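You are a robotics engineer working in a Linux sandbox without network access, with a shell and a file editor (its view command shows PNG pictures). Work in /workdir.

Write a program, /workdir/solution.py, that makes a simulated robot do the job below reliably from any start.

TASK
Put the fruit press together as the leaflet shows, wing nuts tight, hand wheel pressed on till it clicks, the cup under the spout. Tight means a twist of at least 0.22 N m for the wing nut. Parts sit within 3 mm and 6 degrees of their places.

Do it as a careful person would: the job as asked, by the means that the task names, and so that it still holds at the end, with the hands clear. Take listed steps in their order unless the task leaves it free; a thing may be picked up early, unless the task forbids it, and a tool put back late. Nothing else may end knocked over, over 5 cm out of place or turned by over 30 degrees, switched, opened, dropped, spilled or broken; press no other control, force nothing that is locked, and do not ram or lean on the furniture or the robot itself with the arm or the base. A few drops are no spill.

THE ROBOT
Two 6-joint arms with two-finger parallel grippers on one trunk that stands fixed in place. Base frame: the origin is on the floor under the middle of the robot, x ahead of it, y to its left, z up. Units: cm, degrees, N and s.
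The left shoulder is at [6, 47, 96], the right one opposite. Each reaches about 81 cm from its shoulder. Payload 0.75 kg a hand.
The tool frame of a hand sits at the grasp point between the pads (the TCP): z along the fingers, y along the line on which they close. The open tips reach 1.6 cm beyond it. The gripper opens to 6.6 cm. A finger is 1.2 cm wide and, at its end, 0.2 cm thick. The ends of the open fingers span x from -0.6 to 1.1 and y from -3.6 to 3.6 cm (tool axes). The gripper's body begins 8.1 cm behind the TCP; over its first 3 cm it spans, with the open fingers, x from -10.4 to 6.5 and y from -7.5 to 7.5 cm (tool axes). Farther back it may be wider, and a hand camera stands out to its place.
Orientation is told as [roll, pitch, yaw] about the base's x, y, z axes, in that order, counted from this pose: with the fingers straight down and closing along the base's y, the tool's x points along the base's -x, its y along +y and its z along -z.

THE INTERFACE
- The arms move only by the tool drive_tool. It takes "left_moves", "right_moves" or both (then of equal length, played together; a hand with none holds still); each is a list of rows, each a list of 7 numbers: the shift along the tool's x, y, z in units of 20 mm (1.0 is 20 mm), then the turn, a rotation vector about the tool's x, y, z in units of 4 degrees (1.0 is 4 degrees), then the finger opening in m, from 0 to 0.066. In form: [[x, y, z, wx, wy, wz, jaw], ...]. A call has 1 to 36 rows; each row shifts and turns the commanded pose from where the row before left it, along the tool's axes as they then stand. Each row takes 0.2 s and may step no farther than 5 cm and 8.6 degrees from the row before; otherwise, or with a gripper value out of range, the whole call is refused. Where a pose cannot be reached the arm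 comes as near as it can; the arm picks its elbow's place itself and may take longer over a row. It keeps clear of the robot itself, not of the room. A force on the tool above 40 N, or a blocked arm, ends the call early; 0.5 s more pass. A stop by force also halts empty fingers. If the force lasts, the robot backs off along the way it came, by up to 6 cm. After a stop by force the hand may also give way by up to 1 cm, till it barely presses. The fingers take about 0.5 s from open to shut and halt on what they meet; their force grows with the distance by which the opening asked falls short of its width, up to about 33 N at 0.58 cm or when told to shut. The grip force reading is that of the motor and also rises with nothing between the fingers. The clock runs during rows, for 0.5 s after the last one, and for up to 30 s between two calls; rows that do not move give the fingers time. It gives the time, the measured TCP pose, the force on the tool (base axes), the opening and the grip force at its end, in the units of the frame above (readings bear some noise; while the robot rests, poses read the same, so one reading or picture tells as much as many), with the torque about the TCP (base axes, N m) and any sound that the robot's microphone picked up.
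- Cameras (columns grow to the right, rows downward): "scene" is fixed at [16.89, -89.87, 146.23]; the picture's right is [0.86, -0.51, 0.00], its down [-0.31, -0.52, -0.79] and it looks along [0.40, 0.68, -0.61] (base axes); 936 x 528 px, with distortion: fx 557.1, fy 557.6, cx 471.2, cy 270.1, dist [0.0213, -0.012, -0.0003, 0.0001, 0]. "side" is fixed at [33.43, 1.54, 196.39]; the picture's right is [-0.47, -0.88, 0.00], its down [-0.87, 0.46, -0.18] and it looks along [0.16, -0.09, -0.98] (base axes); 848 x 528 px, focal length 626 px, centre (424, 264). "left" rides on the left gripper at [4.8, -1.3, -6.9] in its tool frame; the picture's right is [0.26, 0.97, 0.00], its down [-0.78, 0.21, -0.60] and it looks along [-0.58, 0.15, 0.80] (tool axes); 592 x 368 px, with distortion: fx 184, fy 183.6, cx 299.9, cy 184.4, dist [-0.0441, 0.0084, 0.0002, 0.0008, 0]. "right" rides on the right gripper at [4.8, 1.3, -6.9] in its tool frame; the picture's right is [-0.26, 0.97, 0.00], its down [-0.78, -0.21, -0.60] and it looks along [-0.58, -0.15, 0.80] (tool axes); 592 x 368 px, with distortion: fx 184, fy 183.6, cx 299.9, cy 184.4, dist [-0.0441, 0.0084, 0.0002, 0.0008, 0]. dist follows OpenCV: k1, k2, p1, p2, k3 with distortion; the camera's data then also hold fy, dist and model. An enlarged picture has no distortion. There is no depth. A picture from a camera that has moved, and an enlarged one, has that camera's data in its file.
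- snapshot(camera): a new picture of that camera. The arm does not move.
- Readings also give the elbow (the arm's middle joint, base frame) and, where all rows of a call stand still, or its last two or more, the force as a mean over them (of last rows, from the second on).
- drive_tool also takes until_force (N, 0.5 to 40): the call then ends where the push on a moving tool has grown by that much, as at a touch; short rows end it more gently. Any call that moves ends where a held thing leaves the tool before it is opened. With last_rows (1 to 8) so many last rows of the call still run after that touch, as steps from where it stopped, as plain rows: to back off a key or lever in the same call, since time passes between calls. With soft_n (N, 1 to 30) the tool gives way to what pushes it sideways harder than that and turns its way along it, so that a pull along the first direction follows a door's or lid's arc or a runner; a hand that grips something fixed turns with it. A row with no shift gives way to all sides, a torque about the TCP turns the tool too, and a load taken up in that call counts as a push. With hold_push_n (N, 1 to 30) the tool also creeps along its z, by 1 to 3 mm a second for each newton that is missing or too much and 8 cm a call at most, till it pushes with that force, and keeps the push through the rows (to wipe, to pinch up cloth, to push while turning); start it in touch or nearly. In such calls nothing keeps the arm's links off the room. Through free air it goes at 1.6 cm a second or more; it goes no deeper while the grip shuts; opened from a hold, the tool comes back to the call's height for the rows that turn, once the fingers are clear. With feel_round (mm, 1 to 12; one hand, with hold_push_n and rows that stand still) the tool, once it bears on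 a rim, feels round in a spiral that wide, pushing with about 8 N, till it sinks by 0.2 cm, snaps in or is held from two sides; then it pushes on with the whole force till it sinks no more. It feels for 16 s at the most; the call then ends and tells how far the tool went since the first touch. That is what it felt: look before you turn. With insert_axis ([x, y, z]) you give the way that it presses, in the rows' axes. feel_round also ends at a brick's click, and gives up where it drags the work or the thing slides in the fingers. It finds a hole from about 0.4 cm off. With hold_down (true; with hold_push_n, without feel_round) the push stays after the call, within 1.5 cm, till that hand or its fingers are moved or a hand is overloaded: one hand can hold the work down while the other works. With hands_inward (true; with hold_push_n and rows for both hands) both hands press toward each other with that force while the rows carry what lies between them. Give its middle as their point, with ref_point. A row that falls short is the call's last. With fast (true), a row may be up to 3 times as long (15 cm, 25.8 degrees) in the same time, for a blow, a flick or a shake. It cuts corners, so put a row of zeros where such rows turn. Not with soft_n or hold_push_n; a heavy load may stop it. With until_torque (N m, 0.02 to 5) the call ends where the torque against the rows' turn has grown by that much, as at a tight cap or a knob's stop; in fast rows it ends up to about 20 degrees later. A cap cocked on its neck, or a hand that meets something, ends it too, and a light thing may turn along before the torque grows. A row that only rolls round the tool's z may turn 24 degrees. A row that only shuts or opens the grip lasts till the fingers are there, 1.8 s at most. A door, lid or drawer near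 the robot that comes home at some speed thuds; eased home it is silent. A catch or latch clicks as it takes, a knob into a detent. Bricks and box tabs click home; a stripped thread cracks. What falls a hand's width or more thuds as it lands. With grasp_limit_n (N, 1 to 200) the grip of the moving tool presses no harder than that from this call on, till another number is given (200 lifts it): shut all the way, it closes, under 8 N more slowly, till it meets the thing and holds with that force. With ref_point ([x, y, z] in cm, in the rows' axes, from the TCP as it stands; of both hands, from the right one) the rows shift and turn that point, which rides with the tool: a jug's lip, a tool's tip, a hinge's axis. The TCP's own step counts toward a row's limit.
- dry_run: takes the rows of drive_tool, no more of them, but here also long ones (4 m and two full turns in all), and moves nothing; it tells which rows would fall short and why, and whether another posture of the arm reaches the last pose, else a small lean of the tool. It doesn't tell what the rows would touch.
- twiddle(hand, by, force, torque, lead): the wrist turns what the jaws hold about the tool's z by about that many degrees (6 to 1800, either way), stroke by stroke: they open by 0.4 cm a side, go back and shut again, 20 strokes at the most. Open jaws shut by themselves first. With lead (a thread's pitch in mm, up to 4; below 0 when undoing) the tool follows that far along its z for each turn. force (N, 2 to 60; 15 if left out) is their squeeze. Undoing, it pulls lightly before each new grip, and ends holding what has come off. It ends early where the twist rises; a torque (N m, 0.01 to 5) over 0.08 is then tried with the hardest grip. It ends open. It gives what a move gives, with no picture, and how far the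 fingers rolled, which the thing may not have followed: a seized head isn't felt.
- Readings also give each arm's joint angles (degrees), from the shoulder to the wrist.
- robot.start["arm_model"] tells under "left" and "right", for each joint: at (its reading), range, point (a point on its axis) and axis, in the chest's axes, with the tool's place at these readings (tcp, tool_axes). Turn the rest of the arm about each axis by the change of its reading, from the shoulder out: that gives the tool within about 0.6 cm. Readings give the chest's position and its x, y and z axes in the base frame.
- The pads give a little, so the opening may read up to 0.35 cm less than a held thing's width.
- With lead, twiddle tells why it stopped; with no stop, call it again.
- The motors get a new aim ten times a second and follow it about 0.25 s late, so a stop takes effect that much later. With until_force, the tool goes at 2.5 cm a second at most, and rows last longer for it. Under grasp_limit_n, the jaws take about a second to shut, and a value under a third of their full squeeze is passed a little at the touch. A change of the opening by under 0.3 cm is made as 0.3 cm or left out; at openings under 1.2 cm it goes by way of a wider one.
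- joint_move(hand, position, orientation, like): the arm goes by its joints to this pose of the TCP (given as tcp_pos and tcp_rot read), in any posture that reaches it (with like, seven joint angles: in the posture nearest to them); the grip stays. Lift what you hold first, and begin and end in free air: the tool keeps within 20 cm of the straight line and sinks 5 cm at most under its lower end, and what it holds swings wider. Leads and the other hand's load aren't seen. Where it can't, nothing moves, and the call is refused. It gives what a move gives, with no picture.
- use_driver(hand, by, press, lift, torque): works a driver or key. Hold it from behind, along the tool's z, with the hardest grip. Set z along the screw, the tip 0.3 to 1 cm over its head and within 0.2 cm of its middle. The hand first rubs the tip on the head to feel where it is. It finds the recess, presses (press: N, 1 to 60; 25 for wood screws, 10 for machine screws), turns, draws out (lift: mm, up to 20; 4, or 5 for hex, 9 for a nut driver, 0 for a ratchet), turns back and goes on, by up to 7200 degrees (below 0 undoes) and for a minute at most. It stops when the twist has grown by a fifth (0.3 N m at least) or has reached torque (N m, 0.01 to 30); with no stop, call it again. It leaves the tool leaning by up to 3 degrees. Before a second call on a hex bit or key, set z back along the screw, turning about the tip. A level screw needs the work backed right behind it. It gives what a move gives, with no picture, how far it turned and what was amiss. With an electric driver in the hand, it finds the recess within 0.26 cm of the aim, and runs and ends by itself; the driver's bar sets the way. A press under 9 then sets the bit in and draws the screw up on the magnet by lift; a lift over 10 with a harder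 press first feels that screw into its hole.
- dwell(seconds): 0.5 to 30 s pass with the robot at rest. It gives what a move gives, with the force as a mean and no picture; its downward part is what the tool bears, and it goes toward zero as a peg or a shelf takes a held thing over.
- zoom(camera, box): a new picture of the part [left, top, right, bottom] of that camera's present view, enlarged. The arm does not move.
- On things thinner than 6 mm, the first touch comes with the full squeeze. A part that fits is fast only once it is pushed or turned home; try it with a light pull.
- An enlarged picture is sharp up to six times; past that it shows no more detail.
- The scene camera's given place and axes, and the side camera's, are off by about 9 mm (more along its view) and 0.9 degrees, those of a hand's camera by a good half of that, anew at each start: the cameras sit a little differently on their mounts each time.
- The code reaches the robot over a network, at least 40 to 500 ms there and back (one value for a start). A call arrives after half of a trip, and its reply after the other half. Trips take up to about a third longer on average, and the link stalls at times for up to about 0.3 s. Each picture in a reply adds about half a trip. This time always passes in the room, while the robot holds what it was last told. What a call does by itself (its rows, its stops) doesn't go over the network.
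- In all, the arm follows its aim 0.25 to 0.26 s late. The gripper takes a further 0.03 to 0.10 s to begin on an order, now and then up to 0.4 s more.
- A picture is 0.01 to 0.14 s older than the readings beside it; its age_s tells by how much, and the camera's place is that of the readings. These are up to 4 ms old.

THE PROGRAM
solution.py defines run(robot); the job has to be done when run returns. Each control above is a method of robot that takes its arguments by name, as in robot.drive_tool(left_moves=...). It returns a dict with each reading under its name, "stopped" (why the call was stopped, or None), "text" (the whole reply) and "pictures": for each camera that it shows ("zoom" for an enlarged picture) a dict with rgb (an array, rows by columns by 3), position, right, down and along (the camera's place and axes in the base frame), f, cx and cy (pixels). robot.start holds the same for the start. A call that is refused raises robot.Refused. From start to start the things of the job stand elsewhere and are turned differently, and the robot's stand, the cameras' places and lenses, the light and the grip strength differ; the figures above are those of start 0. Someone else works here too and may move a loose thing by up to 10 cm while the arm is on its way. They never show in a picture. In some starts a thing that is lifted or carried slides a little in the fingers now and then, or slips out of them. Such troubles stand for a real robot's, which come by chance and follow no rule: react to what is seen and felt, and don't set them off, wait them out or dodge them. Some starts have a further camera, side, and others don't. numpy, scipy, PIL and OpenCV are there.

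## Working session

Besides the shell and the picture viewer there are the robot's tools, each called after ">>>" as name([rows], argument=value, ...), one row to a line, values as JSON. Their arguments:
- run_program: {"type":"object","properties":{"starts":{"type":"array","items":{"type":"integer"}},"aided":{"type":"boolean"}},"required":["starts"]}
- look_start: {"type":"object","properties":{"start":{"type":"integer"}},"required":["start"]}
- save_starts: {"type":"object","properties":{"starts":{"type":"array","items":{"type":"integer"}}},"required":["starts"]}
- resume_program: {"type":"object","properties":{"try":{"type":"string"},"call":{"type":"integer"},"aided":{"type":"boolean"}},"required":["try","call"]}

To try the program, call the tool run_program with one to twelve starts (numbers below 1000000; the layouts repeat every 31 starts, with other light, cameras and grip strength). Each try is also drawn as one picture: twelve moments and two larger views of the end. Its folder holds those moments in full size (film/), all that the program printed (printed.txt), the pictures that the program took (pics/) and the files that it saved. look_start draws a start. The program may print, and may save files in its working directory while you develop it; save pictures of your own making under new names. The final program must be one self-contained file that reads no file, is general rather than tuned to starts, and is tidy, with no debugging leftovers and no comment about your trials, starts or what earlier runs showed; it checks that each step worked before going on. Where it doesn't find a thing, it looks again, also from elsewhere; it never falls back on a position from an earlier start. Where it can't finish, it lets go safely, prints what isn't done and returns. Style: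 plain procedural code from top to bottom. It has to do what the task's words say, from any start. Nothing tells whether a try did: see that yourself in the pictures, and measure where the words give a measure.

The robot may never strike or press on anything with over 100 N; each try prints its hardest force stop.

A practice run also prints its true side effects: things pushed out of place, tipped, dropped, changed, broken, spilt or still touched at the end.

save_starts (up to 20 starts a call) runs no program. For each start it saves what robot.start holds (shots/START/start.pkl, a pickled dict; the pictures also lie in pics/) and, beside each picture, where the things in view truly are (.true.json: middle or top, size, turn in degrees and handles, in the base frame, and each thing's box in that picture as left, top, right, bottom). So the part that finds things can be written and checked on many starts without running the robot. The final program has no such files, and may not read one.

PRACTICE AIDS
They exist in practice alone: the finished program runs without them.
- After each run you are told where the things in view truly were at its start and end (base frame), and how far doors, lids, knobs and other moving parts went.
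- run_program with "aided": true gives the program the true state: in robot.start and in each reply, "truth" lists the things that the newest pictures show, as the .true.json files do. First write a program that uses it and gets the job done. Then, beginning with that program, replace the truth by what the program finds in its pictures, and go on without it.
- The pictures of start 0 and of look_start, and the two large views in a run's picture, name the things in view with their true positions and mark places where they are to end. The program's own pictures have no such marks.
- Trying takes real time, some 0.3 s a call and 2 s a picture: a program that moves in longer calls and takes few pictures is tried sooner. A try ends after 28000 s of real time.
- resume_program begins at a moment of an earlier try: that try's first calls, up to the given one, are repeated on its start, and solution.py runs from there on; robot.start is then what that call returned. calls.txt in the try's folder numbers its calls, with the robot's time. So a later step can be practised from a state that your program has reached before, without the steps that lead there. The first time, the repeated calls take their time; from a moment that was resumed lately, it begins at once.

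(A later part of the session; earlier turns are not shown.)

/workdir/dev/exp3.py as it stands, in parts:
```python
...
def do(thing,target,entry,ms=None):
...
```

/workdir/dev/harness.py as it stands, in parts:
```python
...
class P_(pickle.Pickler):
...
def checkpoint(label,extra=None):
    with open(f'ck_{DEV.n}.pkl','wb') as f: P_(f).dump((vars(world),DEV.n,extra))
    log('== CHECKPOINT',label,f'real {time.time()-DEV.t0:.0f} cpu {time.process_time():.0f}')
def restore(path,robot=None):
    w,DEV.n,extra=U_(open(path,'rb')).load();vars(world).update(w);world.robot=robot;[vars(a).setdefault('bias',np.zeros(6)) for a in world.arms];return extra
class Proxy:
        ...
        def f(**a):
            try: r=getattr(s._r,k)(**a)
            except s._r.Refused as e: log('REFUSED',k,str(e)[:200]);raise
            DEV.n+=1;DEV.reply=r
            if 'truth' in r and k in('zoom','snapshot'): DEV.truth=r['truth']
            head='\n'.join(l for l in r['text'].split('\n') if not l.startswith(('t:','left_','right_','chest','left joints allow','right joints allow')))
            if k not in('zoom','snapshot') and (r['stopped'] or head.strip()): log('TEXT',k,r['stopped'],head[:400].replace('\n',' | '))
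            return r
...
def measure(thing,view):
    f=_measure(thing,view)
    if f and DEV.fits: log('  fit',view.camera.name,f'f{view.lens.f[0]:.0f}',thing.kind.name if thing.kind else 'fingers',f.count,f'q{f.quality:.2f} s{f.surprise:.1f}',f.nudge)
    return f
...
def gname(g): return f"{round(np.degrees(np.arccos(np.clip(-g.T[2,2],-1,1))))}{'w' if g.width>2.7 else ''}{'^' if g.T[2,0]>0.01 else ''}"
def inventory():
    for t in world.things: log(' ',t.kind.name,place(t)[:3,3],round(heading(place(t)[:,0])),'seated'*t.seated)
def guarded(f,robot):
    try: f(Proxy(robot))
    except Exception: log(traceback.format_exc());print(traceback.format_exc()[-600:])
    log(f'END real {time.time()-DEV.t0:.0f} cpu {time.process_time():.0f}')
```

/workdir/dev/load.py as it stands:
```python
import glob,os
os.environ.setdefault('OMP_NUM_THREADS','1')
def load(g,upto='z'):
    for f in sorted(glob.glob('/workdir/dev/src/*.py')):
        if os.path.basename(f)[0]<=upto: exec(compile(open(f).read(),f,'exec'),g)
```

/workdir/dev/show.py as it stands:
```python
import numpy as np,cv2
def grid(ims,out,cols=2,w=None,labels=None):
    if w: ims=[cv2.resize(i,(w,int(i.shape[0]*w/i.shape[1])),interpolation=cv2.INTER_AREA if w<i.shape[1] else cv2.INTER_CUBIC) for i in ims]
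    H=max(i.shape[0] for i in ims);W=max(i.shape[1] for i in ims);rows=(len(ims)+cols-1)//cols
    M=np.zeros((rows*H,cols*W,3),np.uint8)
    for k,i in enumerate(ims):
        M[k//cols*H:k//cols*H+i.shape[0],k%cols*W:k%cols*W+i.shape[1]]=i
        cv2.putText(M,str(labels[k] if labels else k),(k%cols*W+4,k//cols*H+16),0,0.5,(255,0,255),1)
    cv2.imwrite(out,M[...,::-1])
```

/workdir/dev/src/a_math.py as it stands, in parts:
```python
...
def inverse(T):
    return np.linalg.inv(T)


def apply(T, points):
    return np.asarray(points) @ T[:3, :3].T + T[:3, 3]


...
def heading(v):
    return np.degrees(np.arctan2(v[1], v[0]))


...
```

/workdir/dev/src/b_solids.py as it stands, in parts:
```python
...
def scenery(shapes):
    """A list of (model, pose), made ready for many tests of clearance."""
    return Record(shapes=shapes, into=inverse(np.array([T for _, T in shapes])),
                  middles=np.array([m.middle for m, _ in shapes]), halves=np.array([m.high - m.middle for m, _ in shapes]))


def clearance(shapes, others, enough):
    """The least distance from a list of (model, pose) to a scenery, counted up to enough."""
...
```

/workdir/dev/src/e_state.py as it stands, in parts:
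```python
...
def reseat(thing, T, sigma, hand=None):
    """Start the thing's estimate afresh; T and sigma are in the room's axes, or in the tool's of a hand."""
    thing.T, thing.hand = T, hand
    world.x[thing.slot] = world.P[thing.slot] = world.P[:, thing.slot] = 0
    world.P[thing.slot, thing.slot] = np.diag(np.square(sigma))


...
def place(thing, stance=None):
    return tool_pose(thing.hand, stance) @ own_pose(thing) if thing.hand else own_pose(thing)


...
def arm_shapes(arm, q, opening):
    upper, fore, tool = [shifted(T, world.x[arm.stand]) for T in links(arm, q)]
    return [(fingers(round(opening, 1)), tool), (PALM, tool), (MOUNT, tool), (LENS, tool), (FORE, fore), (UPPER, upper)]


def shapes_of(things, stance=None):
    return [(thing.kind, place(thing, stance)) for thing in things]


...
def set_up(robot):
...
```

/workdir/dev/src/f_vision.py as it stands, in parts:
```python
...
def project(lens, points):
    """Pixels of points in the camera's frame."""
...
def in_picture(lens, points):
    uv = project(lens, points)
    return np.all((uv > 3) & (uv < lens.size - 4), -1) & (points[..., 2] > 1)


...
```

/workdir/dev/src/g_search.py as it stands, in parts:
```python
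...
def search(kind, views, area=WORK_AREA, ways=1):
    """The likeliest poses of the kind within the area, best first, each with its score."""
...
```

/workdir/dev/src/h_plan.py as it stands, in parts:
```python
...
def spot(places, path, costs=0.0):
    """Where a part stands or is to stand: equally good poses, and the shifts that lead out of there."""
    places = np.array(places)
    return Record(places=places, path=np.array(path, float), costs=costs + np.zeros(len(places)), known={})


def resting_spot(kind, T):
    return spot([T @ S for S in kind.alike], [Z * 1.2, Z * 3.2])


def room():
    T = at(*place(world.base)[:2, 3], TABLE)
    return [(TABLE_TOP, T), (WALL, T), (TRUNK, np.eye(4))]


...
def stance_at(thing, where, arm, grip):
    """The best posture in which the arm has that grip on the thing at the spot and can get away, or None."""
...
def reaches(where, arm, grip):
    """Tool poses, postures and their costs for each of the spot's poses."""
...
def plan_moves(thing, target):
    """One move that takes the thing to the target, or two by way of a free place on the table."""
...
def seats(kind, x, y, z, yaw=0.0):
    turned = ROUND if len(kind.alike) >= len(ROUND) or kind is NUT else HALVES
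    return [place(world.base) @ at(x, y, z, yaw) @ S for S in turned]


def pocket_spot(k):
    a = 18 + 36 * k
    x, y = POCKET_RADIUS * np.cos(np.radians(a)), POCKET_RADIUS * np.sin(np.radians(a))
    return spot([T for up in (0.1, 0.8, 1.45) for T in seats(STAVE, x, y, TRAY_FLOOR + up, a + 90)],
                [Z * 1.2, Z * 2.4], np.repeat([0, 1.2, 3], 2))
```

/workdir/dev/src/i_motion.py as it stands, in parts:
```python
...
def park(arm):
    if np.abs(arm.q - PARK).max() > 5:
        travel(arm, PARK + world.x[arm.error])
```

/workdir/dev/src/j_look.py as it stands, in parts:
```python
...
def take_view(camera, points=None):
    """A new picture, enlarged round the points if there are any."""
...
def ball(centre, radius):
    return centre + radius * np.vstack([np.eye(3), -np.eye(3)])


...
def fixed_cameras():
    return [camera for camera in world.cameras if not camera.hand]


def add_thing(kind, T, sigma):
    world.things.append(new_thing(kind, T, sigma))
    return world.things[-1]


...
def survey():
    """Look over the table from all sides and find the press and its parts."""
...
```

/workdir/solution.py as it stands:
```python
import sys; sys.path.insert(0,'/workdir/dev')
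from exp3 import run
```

View /workdir/runs/023_start24/film.png

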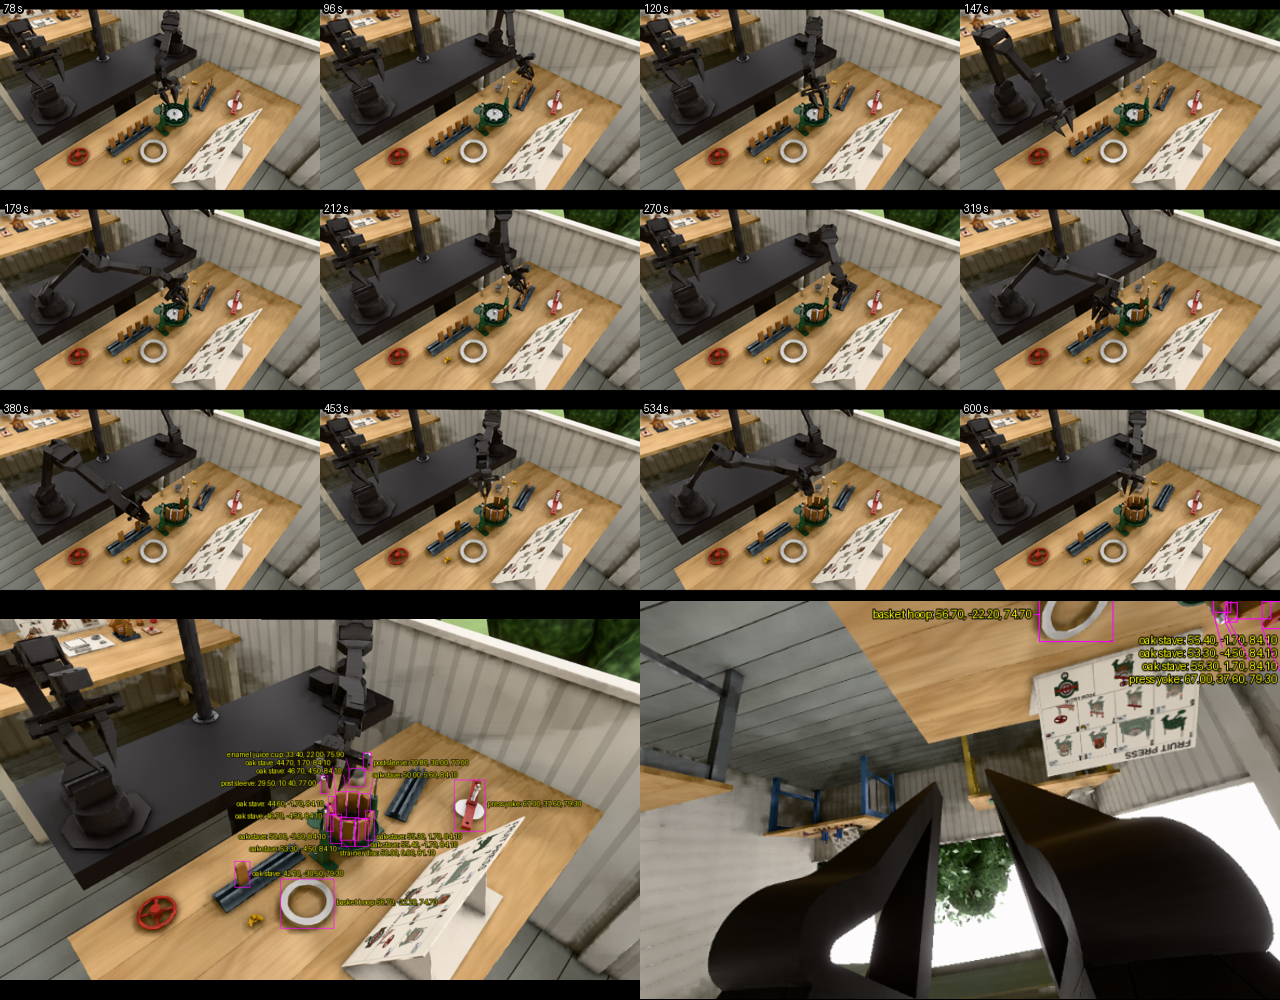

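```bash
cd /workdir/dev; cat > why.py <<'EOF'
from harness import *
NAMES=['fing','palm','mount','lens','fore']
def why(thing,where,arm,label=''):
    out=[]
    for g in thing.kind.grips:
        tools,Q,c=reaches(where,arm,g)
        if not np.isfinite(c.min()): continue
        s=stance_at(thing,where,arm,g)
        if s: out.append(f'{gname(g)}={s.cost:.1f}');continue
        k=c.argmin();oth=[t for t in world.things if t is not thing];sh=arm_shapes(arm,Q[k],g.opening)[:5]
        O=list(zip([t.kind.name for t in oth]+['table','wall','trunk','self'],shapes_of(oth)+room()+[(thing.kind,where.places[k])]))
        d,n=min((clearance([a],scenery([o]),2)-(0.5 if i else 0),NAMES[i]+'/'+on) for i,a in enumerate(sh) for on,o in O)
        out.append(f'{gname(g)}:{n}{d:.1f}')
    print(label,arm.name,' '.join(out))
def things(kind): return [t for t in world.things if t.kind is kind]
EOF
python - <<'EOF'
from why import *
restore('/workdir/runs/023_start24/ck_318.pkl')
t=[t for t in things(STAVE) if not t.seated][0]
for a in world.arms: why(t,pocket_spot(1),a,'p1')
why(t,resting_spot(STAVE,place(t)),world.arms[0],'src')
h=things(HOOP)[0]
for a in world.arms: why(h,resting_spot(HOOP,place(h)),a,'src');why(h,spot(seats(HOOP,0,0,13.8),[Z*1.5,Z*3]),a,'dst')
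EOF
```

```text
p1 right 42w:fing/stave-0.5 42w^:fing/stave-0.5 50w:lens/stave-0.8 50w^:fing/stave-0.3 58w:lens/stave-1.6 58w^:fing/stave-0.5 66w:lens/stave-1.5 66w^:palm/stave-1.3 74w:palm/stave-1.6 74w^:palm/stave-1.7 82w:palm/stave-1.7 82w^:mount/base-2.6 90w:palm/stave-1.7 90w^:mount/base-2.2 42w:fing/stave-0.3 42w^:fing/stave-0.3 50w:lens/stave-0.3 50w^:fing/stave-0.3 58w:lens/stave-1.5 58w^:fing/stave-0.3 66w:lens/stave-1.7 66w^:palm/stave-0.8 74w:lens/stave-1.6 74w^:palm/stave-1.7 82w:palm/stave-1.7 82w^:mount/base-2.5 90w:palm/stave-1.8 90w^:mount/base-2.5
p1 left 24:lens/base-0.8 24^:palm/base-0.5 33:palm/base-0.9 33^:palm/base-1.0 42:palm/base-1.2 42^:palm/base-1.2 50:fing/base-1.1 50^:fing/base-1.1 58^:fing/base-1.1 66:fing/base-1.1 66^:fing/base-1.1 74:fing/base-1.0 74^:fing/base-0.9 82:fing/base-0.9 82^:fing/base-0.8 90:fing/base-0.9 90^:fing/base-1.0 24:fing/base-0.6 24^:fing/base-0.9 33:fing/base-1.1 33^:fing/base-1.1 42:fing/base-1.1 42^:fing/base-1.1 50:fing/base-1.1 50^:fing/base-1.1 58:fing/base-0.9 58^:fing/base-0.9 66:fing/stave-0.7 66^:fing/stave-0.7 74:fing/stave-0.7 74^:fing/stave-0.7 82:fing/stave-0.7 82^:fing/stave-0.7 90:fing/stave-0.7 90^:fing/stave-0.7
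src right 0=0.3 0=0.3 12=0.6 12^=0.4 24=0.8 24^=0.3 33=1.1 33^=0.3 42=1.5 42^=0.3 50=1.6 50^=0.4 58=1.5 58^=0.8 66=1.3 66^=0.9 74=1.2 74^:mount/table-1.2 82=1.8 82^:mount/table-2.9 90:mount/table-3.0 90^:mount/table-2.8 12=0.6 12^=0.3 24=0.8 24^=0.3 33=1.1 33^=0.3 42=1.5 42^=0.3 50=1.5 50^=0.3 58=1.5 58^=0.5 66=1.4 66^=0.8 74=1.3 74^:mount/table-0.6 82=1.2 82^:mount/table-2.4 90=1.1 90^:mount/table-2.9 0w=0.5 0w=0.5 12w=0.6 12w^=0.5 24w=1.0 24w^=0.6 33w=2.1 33w^=0.5 42w=1.9 42w^=0.5 50w=1.0 50w^=1.7 58w=0.9 58w^=2.1 66w=0.8 66w^=2.2 74w=0.8 74w^:mount/table-0.9 82w=1.0 82w^:mount/table-2.7 90w:fore/trunk-0.7 90w^:lens/table-2.9 24w=0.9 24w^=0.7 33w=2.1 33w^=0.7 42w=2.1 42w^=0.9 50w=1.2 50w^=2.0 58w=1.0 58w^=2.2 66w=0.9 66w^=2.3 74w=0.9 74w^:mount/table-0.3 82w=1.7 82w^:mount/table-2.2 90w:fore/trunk-1.0 90w^:lens/table-2.9
src right 56^:mount/table-3.0 56:palm/stave-1.7 48^:mount/base-1.7 48=2.1 40^=1.9 40=1.9 32^=1.6 32=1.6 24^=1.6 24=1.2 16^=1.6 16=1.2 8^=1.3 8=1.2 0=1.2 0=1.2 8=1.2 8^=1.3 16=1.3 16^=1.3 24=1.3 24^=1.4 32=1.9 32^=1.5 40=2.3 40^=1.5 48=2.3 48^:mount/table-1.6 56:lens/rack-1.5 56^:mount/table-2.9
dst right 56^:fing/self-0.1 56=3.0 48^=2.5 48=1.6 40^=1.6 40=1.1 32^=1.0 32=0.8 24^=0.9 24=0.6 16^=1.1 16=0.7 16=0.4 16^=1.1 24=0.3 24^=1.0 32=0.3 32^=1.3 40=0.4 40^=1.8 48=1.2 48^=2.8 56=2.8 56^:palm/base-1.8
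src left 
dst left 56^:palm/base-1.8 56=2.8 48^=2.8 48=1.2 40^=1.8 40=0.4 32^=1.3 32=0.3 24^=1.1 24=0.3 16^=1.2 16=0.6 16=0.8 16^=1.1 24=0.6 24^=0.9 32=0.8 32^=1.0 40=1.1 40^=1.6 48=1.5 48^=2.5 56=3.0 56^:fing/self-0.1
```

```bash
cd /workdir/dev; cat > exp4.py <<'EOF'
from exp3 import *
from why import things
def shot(thing,r=9):
    for c in fixed_cameras():
        v=take_view(c,ball(place(thing)[:3,3],r));cv2.imwrite(f'shot_{DEV.n}.jpg',v.rgb[...,::-1])
def main(robot):
    restore(SRC,robot)
    for t in things(STAVE):
        if t.seated:
            k=int(heading(place(t)[:2,3]-place(world.base)[:2,3])%360//36);reseat(t,pocket_spot(k).places[0]@at(z=-.1),[.05,.05,.02,.5,.5,1])
    t=[t for t in things(STAVE) if not t.seated][0];ms=plan_moves(t,pocket_spot(1))
    if ms: do(t,pocket_spot(1),1.82,ms);reseat(t,pocket_spot(1).places[0]@at(z=-.1),[.05,.05,.02,.5,.5,1])
    DEV.fits=True
    t=things(HOOP)[0];do(t,spot(seats(HOOP,0,0,13.3),[Z*1.5,Z*3]),1.23);shot(t)
    for y,t in zip((1,-1),things(SLEEVE)[::-1]):
        do(t,spot(seats(SLEEVE,0,y*POST_Y,COLUMN_TOP+.1),[Z*4,Z*8.8]),8.23);shot(t)
    t=things(YOKE)[0];do(t,spot(seats(YOKE,0,0,15.6,90),[Z*1.5,Z*3]),2.31);shot(t,13)
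SRC='/workdir/runs/023_start24/ck_318.pkl'
def run(robot): guarded(main,robot)
EOF
sed -i 's/exp3/exp4/' ../solution.py; python -c "import exp4"
```

```text
(no output)
```

>>> resume_program(try="023_start24", call=318, aided=true)

```text
start 24: the program ran to its end; ended at 887 s after 154 calls; force stops 0; side effects: none; picture: runs/024_start24/film.png
truly, at the start (base frame, cm): oak stave middle [46.8, 39.7, 79.3], turned -73.0 degrees; oak stave middle [48.3, 34.7, 79.3], turned -73.0 degrees; oak stave middle [49.9, 29.7, 79.3], turned -73.0 degrees; oak stave middle [51.4, 24.8, 79.3], turned -73.0 degrees; oak stave middle [52.9, 19.8, 79.3], turned -73.0 degrees; oak stave middle [42.9, -15.0, 79.3], turned -92.0 degrees; oak stave middle [42.7, -20.1, 79.3], turned -92.0 degrees; oak stave middle [42.5, -25.3, 79.3], turned -92.0 degrees; oak stave middle [42.3, -30.5, 79.3], turned -92.0 degrees; oak stave middle [42.1, -35.7, 79.3], turned -92.0 degrees; post sleeve middle [30.8, 30.0, 77.0], turned 165.0 degrees; post sleeve middle [29.5, 10.4, 77.0], turned -160.0 degrees; strainer disc middle [36.3, 45.8, 75.5], turned 2.0 degrees; basket hoop middle [56.7, -22.2, 74.7], turned -113.0 degrees; press yoke middle [67.0, 37.6, 79.3], turned -68.0 degrees; enamel juice cup middle [33.4, 22.0, 75.9], turned 28.0 degrees
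truly, at the end (base frame, cm): oak stave middle [55.3, -1.7, 84.1], turned -108.0 degrees; oak stave middle [44.7, -1.7, 84.1], turned -72.0 degrees; oak stave middle [50.0, 5.6, 84.1], turned 179.0 degrees; oak stave middle [53.3, -4.5, 84.1], turned -144.0 degrees; oak stave middle [46.7, -4.5, 84.1], turned -36.0 degrees; oak stave middle [46.7, 4.5, 84.1], turned -144.0 degrees; oak stave middle [44.7, 1.7, 84.1], turned -108.0 degrees; oak stave middle [50.0, -5.6, 84.1], turned -1.0 degrees; oak stave middle [53.3, 4.6, 84.1], turned -36.0 degrees; oak stave middle [65.6, 0.1, 74.5], turned 64.0 degrees; post sleeve middle [50.0, 9.8, 88.8], turned 121.0 degrees; post sleeve middle [49.9, -9.8, 88.8], turned 173.0 degrees; strainer disc middle [50.0, 0.0, 81.1], turned -3.0 degrees; basket hoop middle [50.1, 0.0, 88.2], turned -71.0 degrees; press yoke middle [50.0, 0.0, 94.9], turned -90.0 degrees; enamel juice cup middle [33.4, 22.0, 75.9], turned 28.0 degrees
```

```bash
cd /workdir/runs/; cut -c1-150 024*/log.txt | grep -v "CHECKPOINT held" | grep -v fingers
```

```text
[318] PLAN stave [('right', '50w', 8.4, 5)]
[331] held 2.66 [ 0.01 -0.11 -0.14  0.25 -0.93 -0.56]
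[335] far [ -9.32 -25.18  30.22] [1.35 1.22 1.46]
[342] looked [0.55 3.54 6.74] [0.12 0.1  0.15]
[343] settled [-0.43 -0.44  9.07] [-0.26 -0.89  1.22 -0.07 -0.53  0.03]
[344] peck [ 0.03 -1.71 -2.55]
[345] down [ 0.6  -0.44 -2.28] [-0.31 -0.29 -0.  ]
[345] RESULT True
[349] left at [3.15 4.45 6.66]
[349] == CHECKPOINT done real 599 cpu 8
[349] PLAN hoop [('right', '16', 2.1, 7)]
[352]   fit right f274 hoop 350 q0.60 s1.4 [-0.13 -0.04 -0.06 -0.06  0.23 -3.2 ]
[354]   fit right f266 hoop 350 q0.57 s0.9 [ 0.02 -0.02  0.    0.07 -0.06  0.08]
[360]   fit right f260 hoop 350 q0.67 s1.4 [ 0.12  0.09  0.    0.3  -1.16 -0.02]
[360] held 1.81 [-0.22 -0.03 -0.04  0.6  -1.49 -0.13]
[362]   fit right f264 base 141 q0.50 s0.5 [-0.02 -0.04  0.02 -0.06  0.01  0.06]
[362]   fit right f264 hoop 350 q0.70 s0.8 [-0.    0.    0.    0.07  0.02 -0.04]
[362] far [-4.   -1.54 32.83] [0.19 0.19 0.35]
[369]   fit right f264 base 194 q0.53 s0.7 [ 0.03  0.05  0.01  0.08 -0.08 -0.03]
[369]   fit right f264 hoop 350 q0.54 s0.6 [-0.    0.    0.    0.02  0.01 -0.02]
[369]   fit scene f3504 base 232 q0.73 s0.1 [-0.  0.  0.  0. -0. -0.]
[369]   fit scene f3504 hoop 350 q0.67 s3.3 [ 0.03 -0.03 -0.07  0.1   0.14  0.01]
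[369]   fit side f3973 base 120 q0.57 s0.7 [-0.01 -0.   -0.   -0.    0.    0.  ]
[369]   fit side f3973 hoop 115 q0.58 s1.2 [-0.01 -0.   -0.02 -0.01  0.02 -0.01]
[369] looked [ 0.52 -0.35 18.97] [0.07 0.07 0.12]
[371] settled [-0.01 -0.33 17.28] [-0.12 -1.4   2.42 -0.43 -0.86  0.03]
[372] peck [-0.11  0.29 -6.04]
[373] down [-0.99  1.64  1.14] [ 0.3   0.46 -0.15]
[373] RESULT True
[377]   fit right f350 base 233 q0.55 s0.9 [-0.02  0.04 -0.04  0.05  0.04 -0.03]
[377]   fit right f350 hoop 350 q0.72 s1.1 [-0.05 -0.02 -0.11  0.53  0.3   0.27]
[377] left at [ 0.16 -0.03 13.32]
[377] == CHECKPOINT done real 676 cpu 12
[379] PLAN sleeve [('left', '12', 1.2, 27)]
[383]   fit left f404 sleeve 119 q0.86 s2.1 [-0.14 -0.1  -0.06 -0.16  0.21  0.2 ]
[385]   fit left f421 sleeve 119 q0.86 s0.9 [ 0.   -0.01  0.03  0.03 -0.01  0.62]
[392]   fit left f470 sleeve 112 q0.78 s0.5 [-0.05 -0.   -0.03 -0.27 -0.07 -0.02]
[392] held 1.89 [ 0.02 -0.02  0.    0.27 -0.19 -0.04]
[394]   fit left f431 base 266 q0.69 s1.1 [-0.07  0.06  0.05  0.09  0.04 -0.03]
[394]   fit left f431 sleeve 113 q0.81 s0.4 [-0.    0.    0.   -0.02  0.02  0.02]
[394] far [  5.84   4.34 101.71] [0.25 0.17 0.4 ]
[400]   fit left f409 base 276 q0.65 s0.2 [-0.   -0.01  0.   -0.02  0.01  0.01]
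[400]   fit left f409 sleeve 113 q0.87 s0.3 [ 0.    0.   -0.    0.02 -0.    0.01]
[400]   fit scene f3504 base 99 q0.89 s0.1 [-0. -0. -0.  0. -0.  0.]
[400]   fit scene f3504 sleeve 102 q0.86 s2.7 [-0.05 -0.01  0.03  0.06 -0.12 -0.01]
[400] looked [ 2.21  0.01 88.9 ] [0.11 0.12 0.17]
[401] settled [-0.21  0.03 87.73] [ 0.04 -0.5   0.79  0.06 -0.07  0.07]
[402] peck [ 0.4  -0.7  -7.26]
[403] down [-0.67  0.67 -0.59] [ 0.09  0.33 -0.01]
[403] RESULT True
[407]   fit left f960 base 182 q0.68 s2.4 [-0.01  0.02 -0.15  0.17  0.   -0.13]
[407]   fit left f960 sleeve 109 q0.94 s0.5 [-0.02  0.03  0.03  0.27  0.17 -0.  ]
[407] left at [-0.07  9.77 11.85]
[407] == CHECKPOINT done real 746 cpu 13
[409] PLAN sleeve [('right', '12', 0.9, 4)]
[414]   fit right f420 sleeve 120 q0.83 s1.3 [-0.    0.01 -0.03  0.04 -0.09  7.72]
[416]   fit right f438 sleeve 119 q0.87 s0.6 [ 0.01  0.01 -0.03  0.02 -0.06 -0.87]
[422]   fit right f498 sleeve 111 q0.86 s1.2 [-0.   -0.15  0.04 -0.18  0.09  0.09]
[422] held 1.89 [-0.01 -0.03 -0.06 -0.05 -0.43 -0.08]
[424]   fit right f395 base 234 q0.58 s0.9 [-0.04  0.03  0.07  0.04 -0.03  0.12]
[424]   fit right f395 sleeve 114 q0.84 s0.6 [ 0.01 -0.   -0.01 -0.    0.01 -0.04]
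[424] far [  1.01  -0.91 103.6 ] [0.22 0.19 0.4 ]
[430]   fit right f418 base 205 q0.65 s0.6 [ 0.03 -0.    0.02 -0.   -0.07 -0.04]
[430]   fit right f418 sleeve 115 q0.81 s0.4 [ 0.    0.   -0.   -0.    0.03 -0.02]
[430]   fit scene f3500 base 210 q0.68 s0.6 [ 0.    0.01 -0.    0.   -0.   -0.  ]
[430]   fit scene f3500 sleeve 57 q0.95 s0.7 [-0.    0.01  0.01 -0.04  0.03  0.  ]
[430] looked [-0.61  0.22 92.05] [0.11 0.11 0.19]
[431] settled [-0.06 -0.03 86.58] [-0.05 -1.34  1.88 -0.29 -0.34  0.24]
[432] peck [3.27 0.11 1.23]
[433] peck [-0.82  0.23 -6.99]
[434] down [-0.34  0.29 -0.4 ] [-0.14 -0.45  0.17]
[434] RESULT True
[438]   fit right f944 base 99 q0.63 s0.2 [-0.02 -0.01  0.   -0.02  0.04 -0.  ]
[438]   fit right f944 sleeve 111 q0.94 s0.5 [-0.05  0.02  0.04 -0.33 -0.09  0.02]
[438] left at [-0.09 -9.84 11.88]
[438] == CHECKPOINT done real 816 cpu 15
[440] PLAN yoke [('left', '42', 1.5, 1)]
[445]   fit left f256 yoke 350 q0.84 s1.4 [-0.12 -0.13 -0.   -0.05  0.17 -0.16]
[447]   fit left f256 yoke 350 q0.87 s1.1 [ 0.03  0.04  0.04  0.07 -0.05  0.06]
[453]   fit left f246 yoke 350 q0.85 s2.4 [ 0.16  0.01  0.08 -0.27 -1.    0.1 ]
[453] held 1.37 [-0.11  0.12  0.03 -0.36 -1.07  0.17]
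[455]   fit left f244 yoke 350 q0.84 s0.8 [ 0.    0.   -0.01 -0.03 -0.11 -0.04]
[455] far [ 0.58 -2.7  33.92] [1.29 1.17 1.18]
[462]   fit left f244 yoke 350 q0.39 s1.7 [ 0.01 -0.02  0.    0.02  0.01  0.03]
[462]   fit scene f3504 base 182 q0.67 s0.8 [-0.01  0.01 -0.    0.   -0.    0.  ]
[462]   fit scene f3504 yoke 350 q0.80 s4.2 [ 0.11 -0.18  0.13 -0.8  -0.76 -0.39]
[462]   fit side f3443 base 256 q0.61 s0.2 [-0. -0. -0. -0.  0. -0.]
[462]   fit side f3443 yoke 334 q0.78 s3.7 [-0.07  0.09 -0.1  -0.11  0.17  0.15]
[462] looked [-0.37 -0.62 24.96] [0.11 0.1  0.15]
[464] settled [-0.1   0.64 28.11] [-0.15 -0.84  0.16  0.1  -0.35 -0.29]
[465] peck [ 0.04 -0.33 -5.86]
[466] down [ 1.26 -0.14  1.38] [ 0.21 -0.27 -0.16]
[466] RESULT True
[470]   fit left f288 base 21 q0.65 s1.3 [ 0.08 -0.08  0.16 -0.22 -0.11  0.08]
[470]   fit left f288 yoke 350 q0.83 s0.4 [ 0.07 -0.05 -0.02  0.12  0.47  0.22]
[470] left at [ 0.02 -0.17 15.72]
[470] == CHECKPOINT done real 888 cpu 17
[472] END real 890 cpu 17
```

```bash
cd /workdir/runs/024_start24; ls film; sed -n 319,352p calls.txt | tr '\n' ';'; ls pics | head -20; ls shot*
```

```text
00_132s.png
01_156s.png
02_189s.png
03_226s.png
04_270s.png
05_319s.png
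06_402s.png
07_479s.png
08_564s.png
09_667s.png
10_785s.png
11_887s.png
319 600.9 s drive_tool;320 605.0 s drive_tool;321 606.4 s drive_tool;322 610.6 s drive_tool;323 610.9 s zoom;324 613.1 s drive_tool;325 613.3 s zoom;326 615.1 s drive_tool;327 617.7 s drive_tool;328 620.3 s drive_tool;329 621.7 s drive_tool;330 624.1 s drive_tool;331 624.4 s zoom;332 630.9 s drive_tool;333 636.3 s drive_tool;334 641.8 s drive_tool;335 642.1 s zoom;336 644.3 s drive_tool;337 646.9 s drive_tool;338 649.5 s drive_tool;339 650.6 s drive_tool;340 650.9 s zoom;341 651.3 s zoom;342 651.8 s zoom;343 654.8 s drive_tool;344 657.4 s drive_tool;345 658.5 s drive_tool;346 659.8 s drive_tool;347 661.1 s drive_tool;348 663.7 s drive_tool;349 664.0 s zoom;350 666.7 s drive_tool;351 671.3 s drive_tool;352 671.5 s zoom;370_zoom.json
370_zoom.png
375_zoom.json
375_zoom.png
377_zoom.json
377_zoom.png
383_zoom.json
383_zoom.png
388_zoom.json
388_zoom.png
393_zoom.json
393_zoom.png
394_zoom.json
394_zoom.png
395_zoom.json
395_zoom.png
402_zoom.json
402_zoom.png
406_zoom.json
406_zoom.png
shot_378.jpg
shot_379.jpg
shot_408.jpg
shot_409.jpg
shot_439.jpg
shot_440.jpg
shot_471.jpg
shot_472.jpg
```

View /workdir/runs/024_start24/film.png

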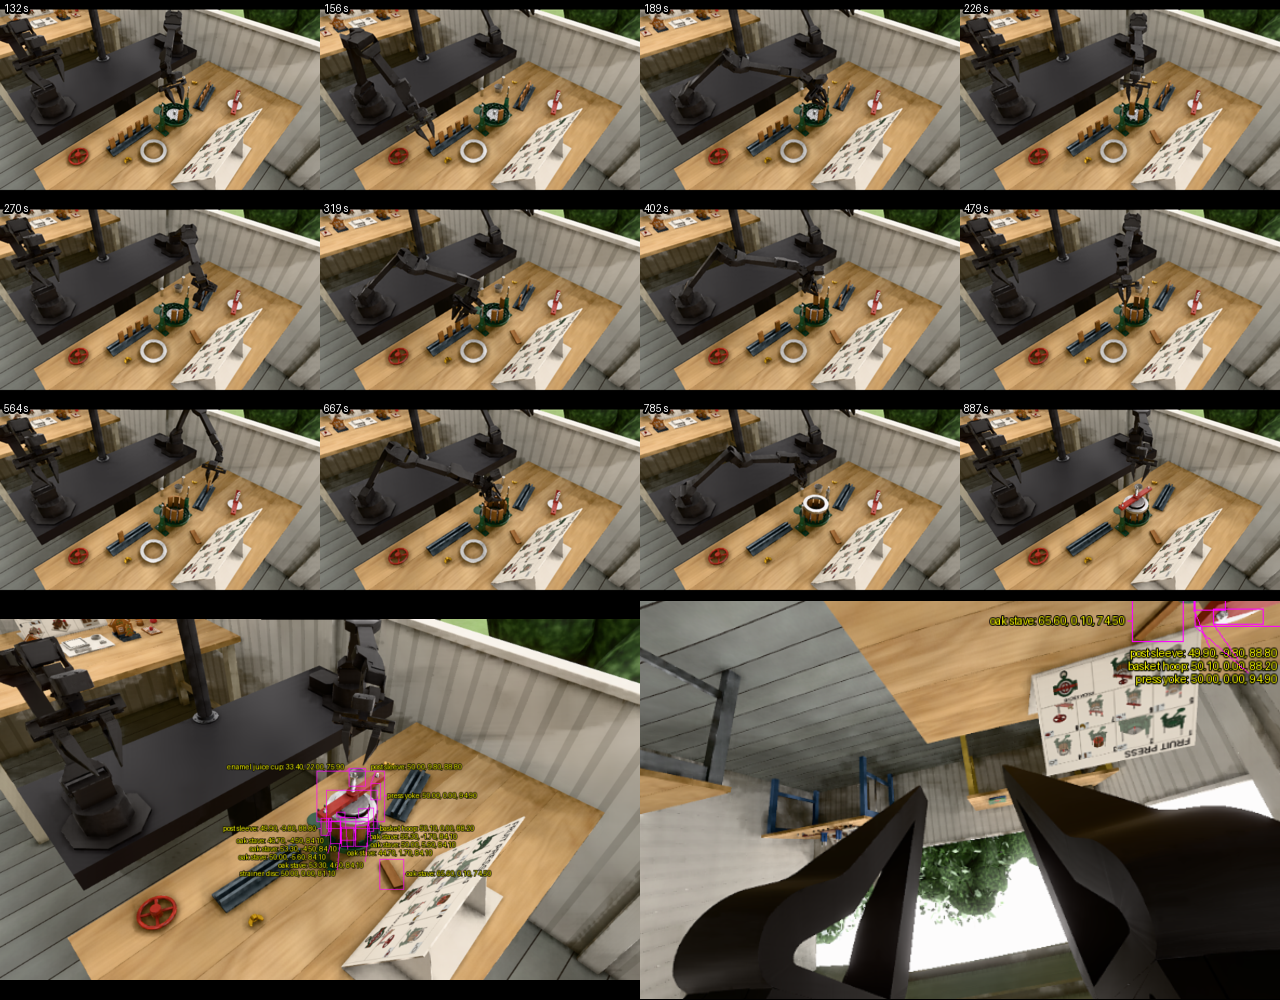

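```bash
cd /workdir/dev; cat >> harness.py <<'EOF'
_fb=find_base
def find_base(views):
    with open('views.pkl','wb') as f: P_(f).dump((vars(world),DEV.n,views))
    _fb(views)
EOF
cat > exp5.py <<'EOF'
from exp4 import *
def main(robot):
    set_up(robot);survey();inventory();checkpoint('surveyed')
    S=sorted(things(SLEEVE),key=lambda t:-place(t)[1,3])
    for y,t in zip((1,-1),S):
        do(t,spot(seats(SLEEVE,0,y*POST_Y,COLUMN_TOP+.1),[Z*4,Z*8.8]),8.23)
    t=things(YOKE)[0];do(t,spot(seats(YOKE,0,0,15.6,90),[Z*1.5,Z*3]),2.31)
    for a in world.arms: park(a)
    checkpoint('parked')
def run(robot): guarded(main,robot)
EOF
sed -i 's/exp4/exp5/' ../solution.py; python -c "import exp5"
```

```text
(no output)
```

>>> run_program(starts=[24,3], aided=true)

```text
start 24: the program ran to its end; ended at 176 s after 85 calls; force stops 0; side effects: none; picture: runs/025_start24/film.png
truly, at the start (base frame, cm): oak stave middle [46.8, 39.7, 79.3], turned -73.0 degrees; oak stave middle [48.3, 34.7, 79.3], turned -73.0 degrees; oak stave middle [49.9, 29.7, 79.3], turned -73.0 degrees; oak stave middle [51.4, 24.8, 79.3], turned -73.0 degrees; oak stave middle [52.9, 19.8, 79.3], turned -73.0 degrees; oak stave middle [42.9, -15.0, 79.3], turned -92.0 degrees; oak stave middle [42.7, -20.1, 79.3], turned -92.0 degrees; oak stave middle [42.5, -25.3, 79.3], turned -92.0 degrees; oak stave middle [42.3, -30.5, 79.3], turned -92.0 degrees; oak stave middle [42.1, -35.7, 79.3], turned -92.0 degrees; post sleeve middle [30.8, 30.0, 77.0], turned 165.0 degrees; post sleeve middle [29.5, 10.4, 77.0], turned -160.0 degrees; strainer disc middle [36.3, 45.8, 75.5], turned 2.0 degrees; basket hoop middle [56.7, -22.2, 74.7], turned -113.0 degrees;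 press yoke middle [67.0, 37.6, 79.3], turned -68.0 degrees; enamel juice cup middle [33.4, 22.0, 75.9], turned 28.0 degrees
truly, at the end (base frame, cm): oak stave middle [46.8, 39.7, 79.3], turned -73.0 degrees; oak stave middle [48.3, 34.7, 79.3], turned -73.0 degrees; oak stave middle [49.9, 29.7, 79.3], turned -73.0 degrees; oak stave middle [51.4, 24.8, 79.3], turned -73.0 degrees; oak stave middle [52.9, 19.8, 79.3], turned -73.0 degrees; oak stave middle [42.9, -15.0, 79.3], turned -92.0 degrees; oak stave middle [42.7, -20.1, 79.3], turned -92.0 degrees; oak stave middle [42.5, -25.3, 79.3], turned -92.0 degrees; oak stave middle [42.3, -30.5, 79.3], turned -92.0 degrees; oak stave middle [42.1, -35.7, 79.3], turned -92.0 degrees; post sleeve middle [50.0, 9.8, 88.8], turned -159.0 degrees; post sleeve middle [50.0, -9.7, 88.8], turned 165.0 degrees; strainer disc middle [36.3, 45.8, 75.5], turned 2.0 degrees; basket hoop middle [56.7, -22.2, 74.7], turned -113.0 degrees; press yoke middle [69.1, 32.2, 79.3], turned -68.0 degrees; enamel juice cup middle [33.4, 22.0, 75.9], turned 28.0 degrees
    ~^^^^^^^^^^^^^^
  File "/workdir/dev/exp5.py", line 7, in main
    t=things(YOKE)[0];do(t,spot(seats(YOKE,0,0,15.6,90),[Z*1.5,Z*3]),2.31)
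                      ~~^^^^^^^^^^^^^^^^^^^^^^^^^^^^^^^^^^^^^^^^^^^^^^^^^^
  File "/workdir/dev/exp3.py", line 26, in do
    park(other_arm(m.arm));fetch(m);log('held',m.arm.opening,gap(inverse(m.thing.kind.alike[m.take.index]@m.grip.T),own_pose(thing)))
                           ~~~~~^^^
  File "/workdir/dev/src/k_handle.py", line 48, in fetch
    raise Setback(f'the {thing.kind.name} is not where it was')
harness.Setback: the yoke is not where it was

start 3: the program ran to its end; ended at 153 s after 81 calls; force stops 0; side effects: none; picture: runs/025_start3/film.png
truly, at the start (base frame, cm): oak stave middle [41.4, 33.8, 79.3], turned -92.0 degrees; oak stave middle [41.2, 28.6, 79.3], turned -92.0 degrees; oak stave middle [41.1, 23.4, 79.3], turned -92.0 degrees; oak stave middle [40.9, 18.2, 79.3], turned -92.0 degrees; oak stave middle [40.7, 13.1, 79.3], turned -92.0 degrees; oak stave middle [46.0, -24.6, 79.3], turned -90.0 degrees; oak stave middle [46.0, -29.8, 79.3], turned -90.0 degrees; oak stave middle [46.0, -35.0, 79.3], turned -90.0 degrees; oak stave middle [46.0, -40.2, 79.3], turned -90.0 degrees; oak stave middle [46.0, -45.4, 79.3], turned -90.0 degrees; post sleeve middle [66.9, 7.2, 77.0], turned 16.0 degrees; post sleeve middle [58.2, -36.1, 77.0], turned -13.0 degrees; strainer disc middle [36.8, 45.5, 75.5], turned 5.0 degrees; basket hoop middle [60.3, -23.6, 74.7], turned 107.0 degrees; press yoke middle [57.3, 35.2, 79.3], turned -96.0 degrees; enamel juice cup middle [40.5, 4.9, 75.9], turned -95.0 degrees
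truly, at the end (base frame, cm): oak stave middle [41.4, 33.8, 79.3], turned -92.0 degrees; oak stave middle [41.2, 28.6, 79.3], turned -92.0 degrees; oak stave middle [41.1, 23.4, 79.3], turned -92.0 degrees; oak stave middle [40.9, 18.2, 79.3], turned -92.0 degrees; oak stave middle [40.7, 13.1, 79.3], turned -92.0 degrees; oak stave middle [46.0, -24.6, 79.3], turned -90.0 degrees; oak stave middle [46.0, -29.8, 79.3], turned -90.0 degrees; oak stave middle [46.0, -35.0, 79.3], turned -90.0 degrees; oak stave middle [46.0, -40.2, 79.3], turned -90.0 degrees; oak stave middle [46.0, -45.4, 79.3], turned -90.0 degrees; post sleeve middle [50.0, 4.9, 88.8], turned 36.0 degrees; post sleeve middle [50.0, -14.8, 88.8], turned -7.0 degrees; strainer disc middle [36.8, 45.5, 75.5], turned 5.0 degrees; basket hoop middle [60.3, -23.6, 74.7], turned 107.0 degrees; press yoke middle [65.1, 35.5, 79.3], turned -94.0 degrees; enamel juice cup middle [40.5, 4.9, 75.9], turned -95.0 degrees
    ~^^^^^^^^^^^^^^
  File "/workdir/dev/exp5.py", line 7, in main
    t=things(YOKE)[0];do(t,spot(seats(YOKE,0,0,15.6,90),[Z*1.5,Z*3]),2.31)
                      ~~^^^^^^^^^^^^^^^^^^^^^^^^^^^^^^^^^^^^^^^^^^^^^^^^^^
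  File "/workdir/dev/exp3.py", line 26, in do
    park(other_arm(m.arm));fetch(m);log('held',m.arm.opening,gap(inverse(m.thing.kind.alike[m.take.index]@m.grip.T),own_pose(thing)))
                           ~~~~~^^^
  File "/workdir/dev/src/k_handle.py", line 48, in fetch
    raise Setback(f'the {thing.kind.name} is not where it was')
harness.Setback: the yoke is not where it was
```

```bash
cd /workdir/runs/; for d in 025*; do cut -c1-150 $d/log.txt | grep -v "CHECKPOINT held" | grep -v "  stave\|  rack\|far\|settled"; done
```

```text
[24]   base [50.76  0.14 73.97] 0 
[24]   leaflet [72.82 -6.8  74.01] 4 
[24]   yoke [67.9  37.7  74.02] -68 
[24]   wheel [ 34.27 -49.82  73.99] 65 
[24]   hoop [ 57.3  -22.02  74.  ] -160 
[24]   strainer [37.22 46.03 74.04] -177 
[24]   cup [34.22 22.36 74.01] -75 
[24]   nut [ 51.19 -33.92  74.8 ] 74 
[24]   sleeve [30.32 10.66 73.99] 122 
[24]   sleeve [31.6  30.17 73.98] 156 
[24] == CHECKPOINT surveyed real 86 cpu 55
[24] PLAN sleeve [('left', '12', 1.2, 27)]
[35] held 1.89 [-0.03  0.03  0.06 -0.12  0.31  0.02]
[42] looked [-1.46  0.74 86.28] [0.16 0.18 0.21]
[46] peck [ 0.2  -0.36 -6.12]
[47] down [-0.58  1.05  0.05] [ 0.43  0.36 -0.11]
[47] RESULT True
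[51] left at [-0.02  9.78 11.89]
[51] == CHECKPOINT done real 171 cpu 56
[51] PLAN sleeve [('right', '12', 0.9, 3)]
[63] held 1.89 [ 0.21  0.04 -0.03 -1.05  0.31  0.07]
[72] looked [-1.18 -0.18 84.96] [0.16 0.14 0.25]
[75] peck [-0.37 -0.97 -4.94]
[76] down [ 0.79 -1.09  0.42] [ 0.02 -0.56 -0.58]
[76] RESULT True
[80] left at [-0.07 -9.76 11.97]
[80] == CHECKPOINT done real 245 cpu 58
[80] PLAN yoke [('left', '42', 1.5, 1)]
[85] Traceback (most recent call last):
  File "/workdir/dev/harness.py", line 66, in guarded
    try: f(Proxy(robot))
         ~^^^^^^^^^^^^^^
  File "/workdir/dev/exp5.py", line 7, in main
    t=things(YOKE)[0];do(t,spot(seats(YOKE,0,0,15.6,90),[Z*1.5,Z*3]),2.31)
                      ~~^^^^^^^^^^^^^^^^^^^^^^^^^^^^^^^^^^^^^^^^^^^^^^^^^^
  File "/workdir/dev/exp3.py", line 26, in do
    park(other_arm(m.arm));fetch(m);log('held',m.arm.opening,gap(inverse(m.thing.kind.alike[m.take.index]@m.grip.T),own_pose(thing)))
                           ~~~~~^^^
  File "/workdir/dev/src/k_handle.py", line 48, in fetch
    raise Setback(f'the {thing.kind.name} is not where it was')
harness.Setback: the yoke is not where it was

[85] END real 255 cpu 58
[24]   base [50.01 -4.72 73.97] 1 
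[24]   leaflet [72.22 -7.26 74.  ] -5 
[24]   yoke [56.96 35.51 74.01] 84 
[24]   wheel [ 29.23 -22.84  73.96] 9 
[24]   hoop [ 60.51 -23.13  74.  ] -122 
[24]   strainer [36.39 45.54 74.03] 87 
[24]   cup [40.56  5.21 74.01] -38 
[24]   nut [32.04 28.09 74.79] -52 
[24]   nut [ 45.58 -15.04  74.79] 110 
[24]   sleeve [ 58.51 -35.55  74.01] -36 
[24]   sleeve [66.76  7.68 74.01] -65 
[24] == CHECKPOINT surveyed real 82 cpu 53
[24] PLAN sleeve [('left', '42', 1.8, 28)]
[34] held 1.87 [-0.28 -0.03  0.08  0.84  0.55 -0.8 ]
[42] looked [-0.61  0.23 87.24] [0.17 0.11 0.28]
[44] peck [ 0.12  0.24 -5.21]
[45] down [ 0.85  0.69 -0.63] [ 0.25 -0.45  0.07]
[45] RESULT True
[49] left at [ 0.01  9.85 11.82]
[49] == CHECKPOINT done real 150 cpu 54
[49] PLAN sleeve [('right', '12', 0.9, 2)]
[61] held 1.87 [-0.03  0.04 -0.13 -0.4  -0.84  0.03]
[68] looked [ 0.54 -0.1  87.78] [0.12 0.2  0.24]
[71] peck [-0.23  0.09 -8.03]
[72] down [ 0.02  1.46 -0.03] [ 0.38 -0.16 -0.37]
[72] RESULT True
[76] left at [-0.01 -9.72 11.89]
[76] == CHECKPOINT done real 209 cpu 55
[76] PLAN yoke [('left', '42', 1.9, 1)]
[81] Traceback (most recent call last):
  File "/workdir/dev/harness.py", line 66, in guarded
    try: f(Proxy(robot))
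         ~^^^^^^^^^^^^^^
  File "/workdir/dev/exp5.py", line 7, in main
    t=things(YOKE)[0];do(t,spot(seats(YOKE,0,0,15.6,90),[Z*1.5,Z*3]),2.31)
                      ~~^^^^^^^^^^^^^^^^^^^^^^^^^^^^^^^^^^^^^^^^^^^^^^^^^^
  File "/workdir/dev/exp3.py", line 26, in do
    park(other_arm(m.arm));fetch(m);log('held',m.arm.opening,gap(inverse(m.thing.kind.alike[m.take.index]@m.grip.T),own_pose(thing)))
                           ~~~~~^^^
  File "/workdir/dev/src/k_handle.py", line 48, in fetch
    raise Setback(f'the {thing.kind.name} is not where it was')
harness.Setback: the yoke is not where it was

[81] END real 219 cpu 56
```

```bash
cd /workdir/dev; cat > t_nut.py <<'EOF'
from why import *
from show import grid
import harness
def load_views(d):
    views=restore(d+'/views.pkl');w=dict(vars(world));restore(sorted(glob.glob(d+'/ck_*.pkl'),key=lambda p:int(p.split('ck_')[1][:-4]))[0])
    for v in views: v.camera=[c for c in world.cameras if c.name==v.camera.name][0]
    return views
def crops(T,views,r=4):
    out=[]
    for v in views:
        p=apply(inverse(place(v.camera,v.stance)),T[:3,3])
        if in_picture(v.lens,p):
            u=project(v.lens,p);h=r*v.lens.f[0]/p[2];M=np.array([[60/h,0,60-u[0]*60/h],[0,60/h,60-u[1]*60/h]]);out.append(cv2.warpAffine(v.rgb,M,(120,120),flags=cv2.INTER_CUBIC))
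        else: out.append(np.zeros((120,120,3),np.uint8))
    return np.hstack(out)
if __name__=='__main__':
  rows=[]
  for d in sys.argv[1:]:
    V=load_views('/workdir/runs/'+d);world.things[:]=[t for t in world.things if t.kind is not NUT]
    for T,q in search(NUT,V):
        t=add_thing(NUT,T,STANDING);F=[measure(t,v) for v in V];world.things.pop()
        print(T[:3,3],round(q,2),[(f.count,round(float(f.quality),2)) if f else 0 for f in F]);rows.append(crops(T,V))
  cv2.imwrite('/tmp/m.png',np.vstack(rows)[...,::-1])
EOF
python t_nut.py 025_start24 025_start3
```

```text
[ 50.86 -33.68  74.79] 0.87 [(114, 0.53), (115, 0.61), (117, 0.39), (120, 0.41), (115, 0.46), (124, 0.4), (113, 0.57), (108, 0.36), (123, 0.5), (120, 0.41)]
[ 52.69 -36.21  74.79] 0.73 [(118, 0.35), (119, 0.28), (100, 0.5), (119, 0.47), (119, 0.36), (125, 0.24), (121, 0.47), (117, 0.39), (126, 0.45), (118, 0.5)]
[37.66 35.3  74.79] 0.68 [(126, 0.51), (120, 0.79), (93, 0.32), (115, 0.51), (114, 0.48), (113, 0.37), (114, 0.54), (114, 0.43), 0, 0]
[32.07 27.97 74.79] 0.85 [(116, 0.6), (122, 0.55), 0, (113, 0.49), (118, 0.62), (117, 0.5), (119, 0.72), (127, 0.5), 0, 0]
[ 43.15 -16.14  74.79] 0.74 [(117, 0.48), (125, 0.66), (127, 0.41), (113, 0.51), (124, 0.78), (125, 0.69), (119, 0.45), (86, 0.47), (122, 0.55), (121, 0.37)]
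[ 40.6  -17.05  74.79] 0.62 [(113, 0.41), (115, 0.51), (117, 0.24), (100, 0.37), (116, 0.4), (122, 0.33), (111, 0.35), (112, 0.55), (116, 0.41), (115, 0.39)]
```

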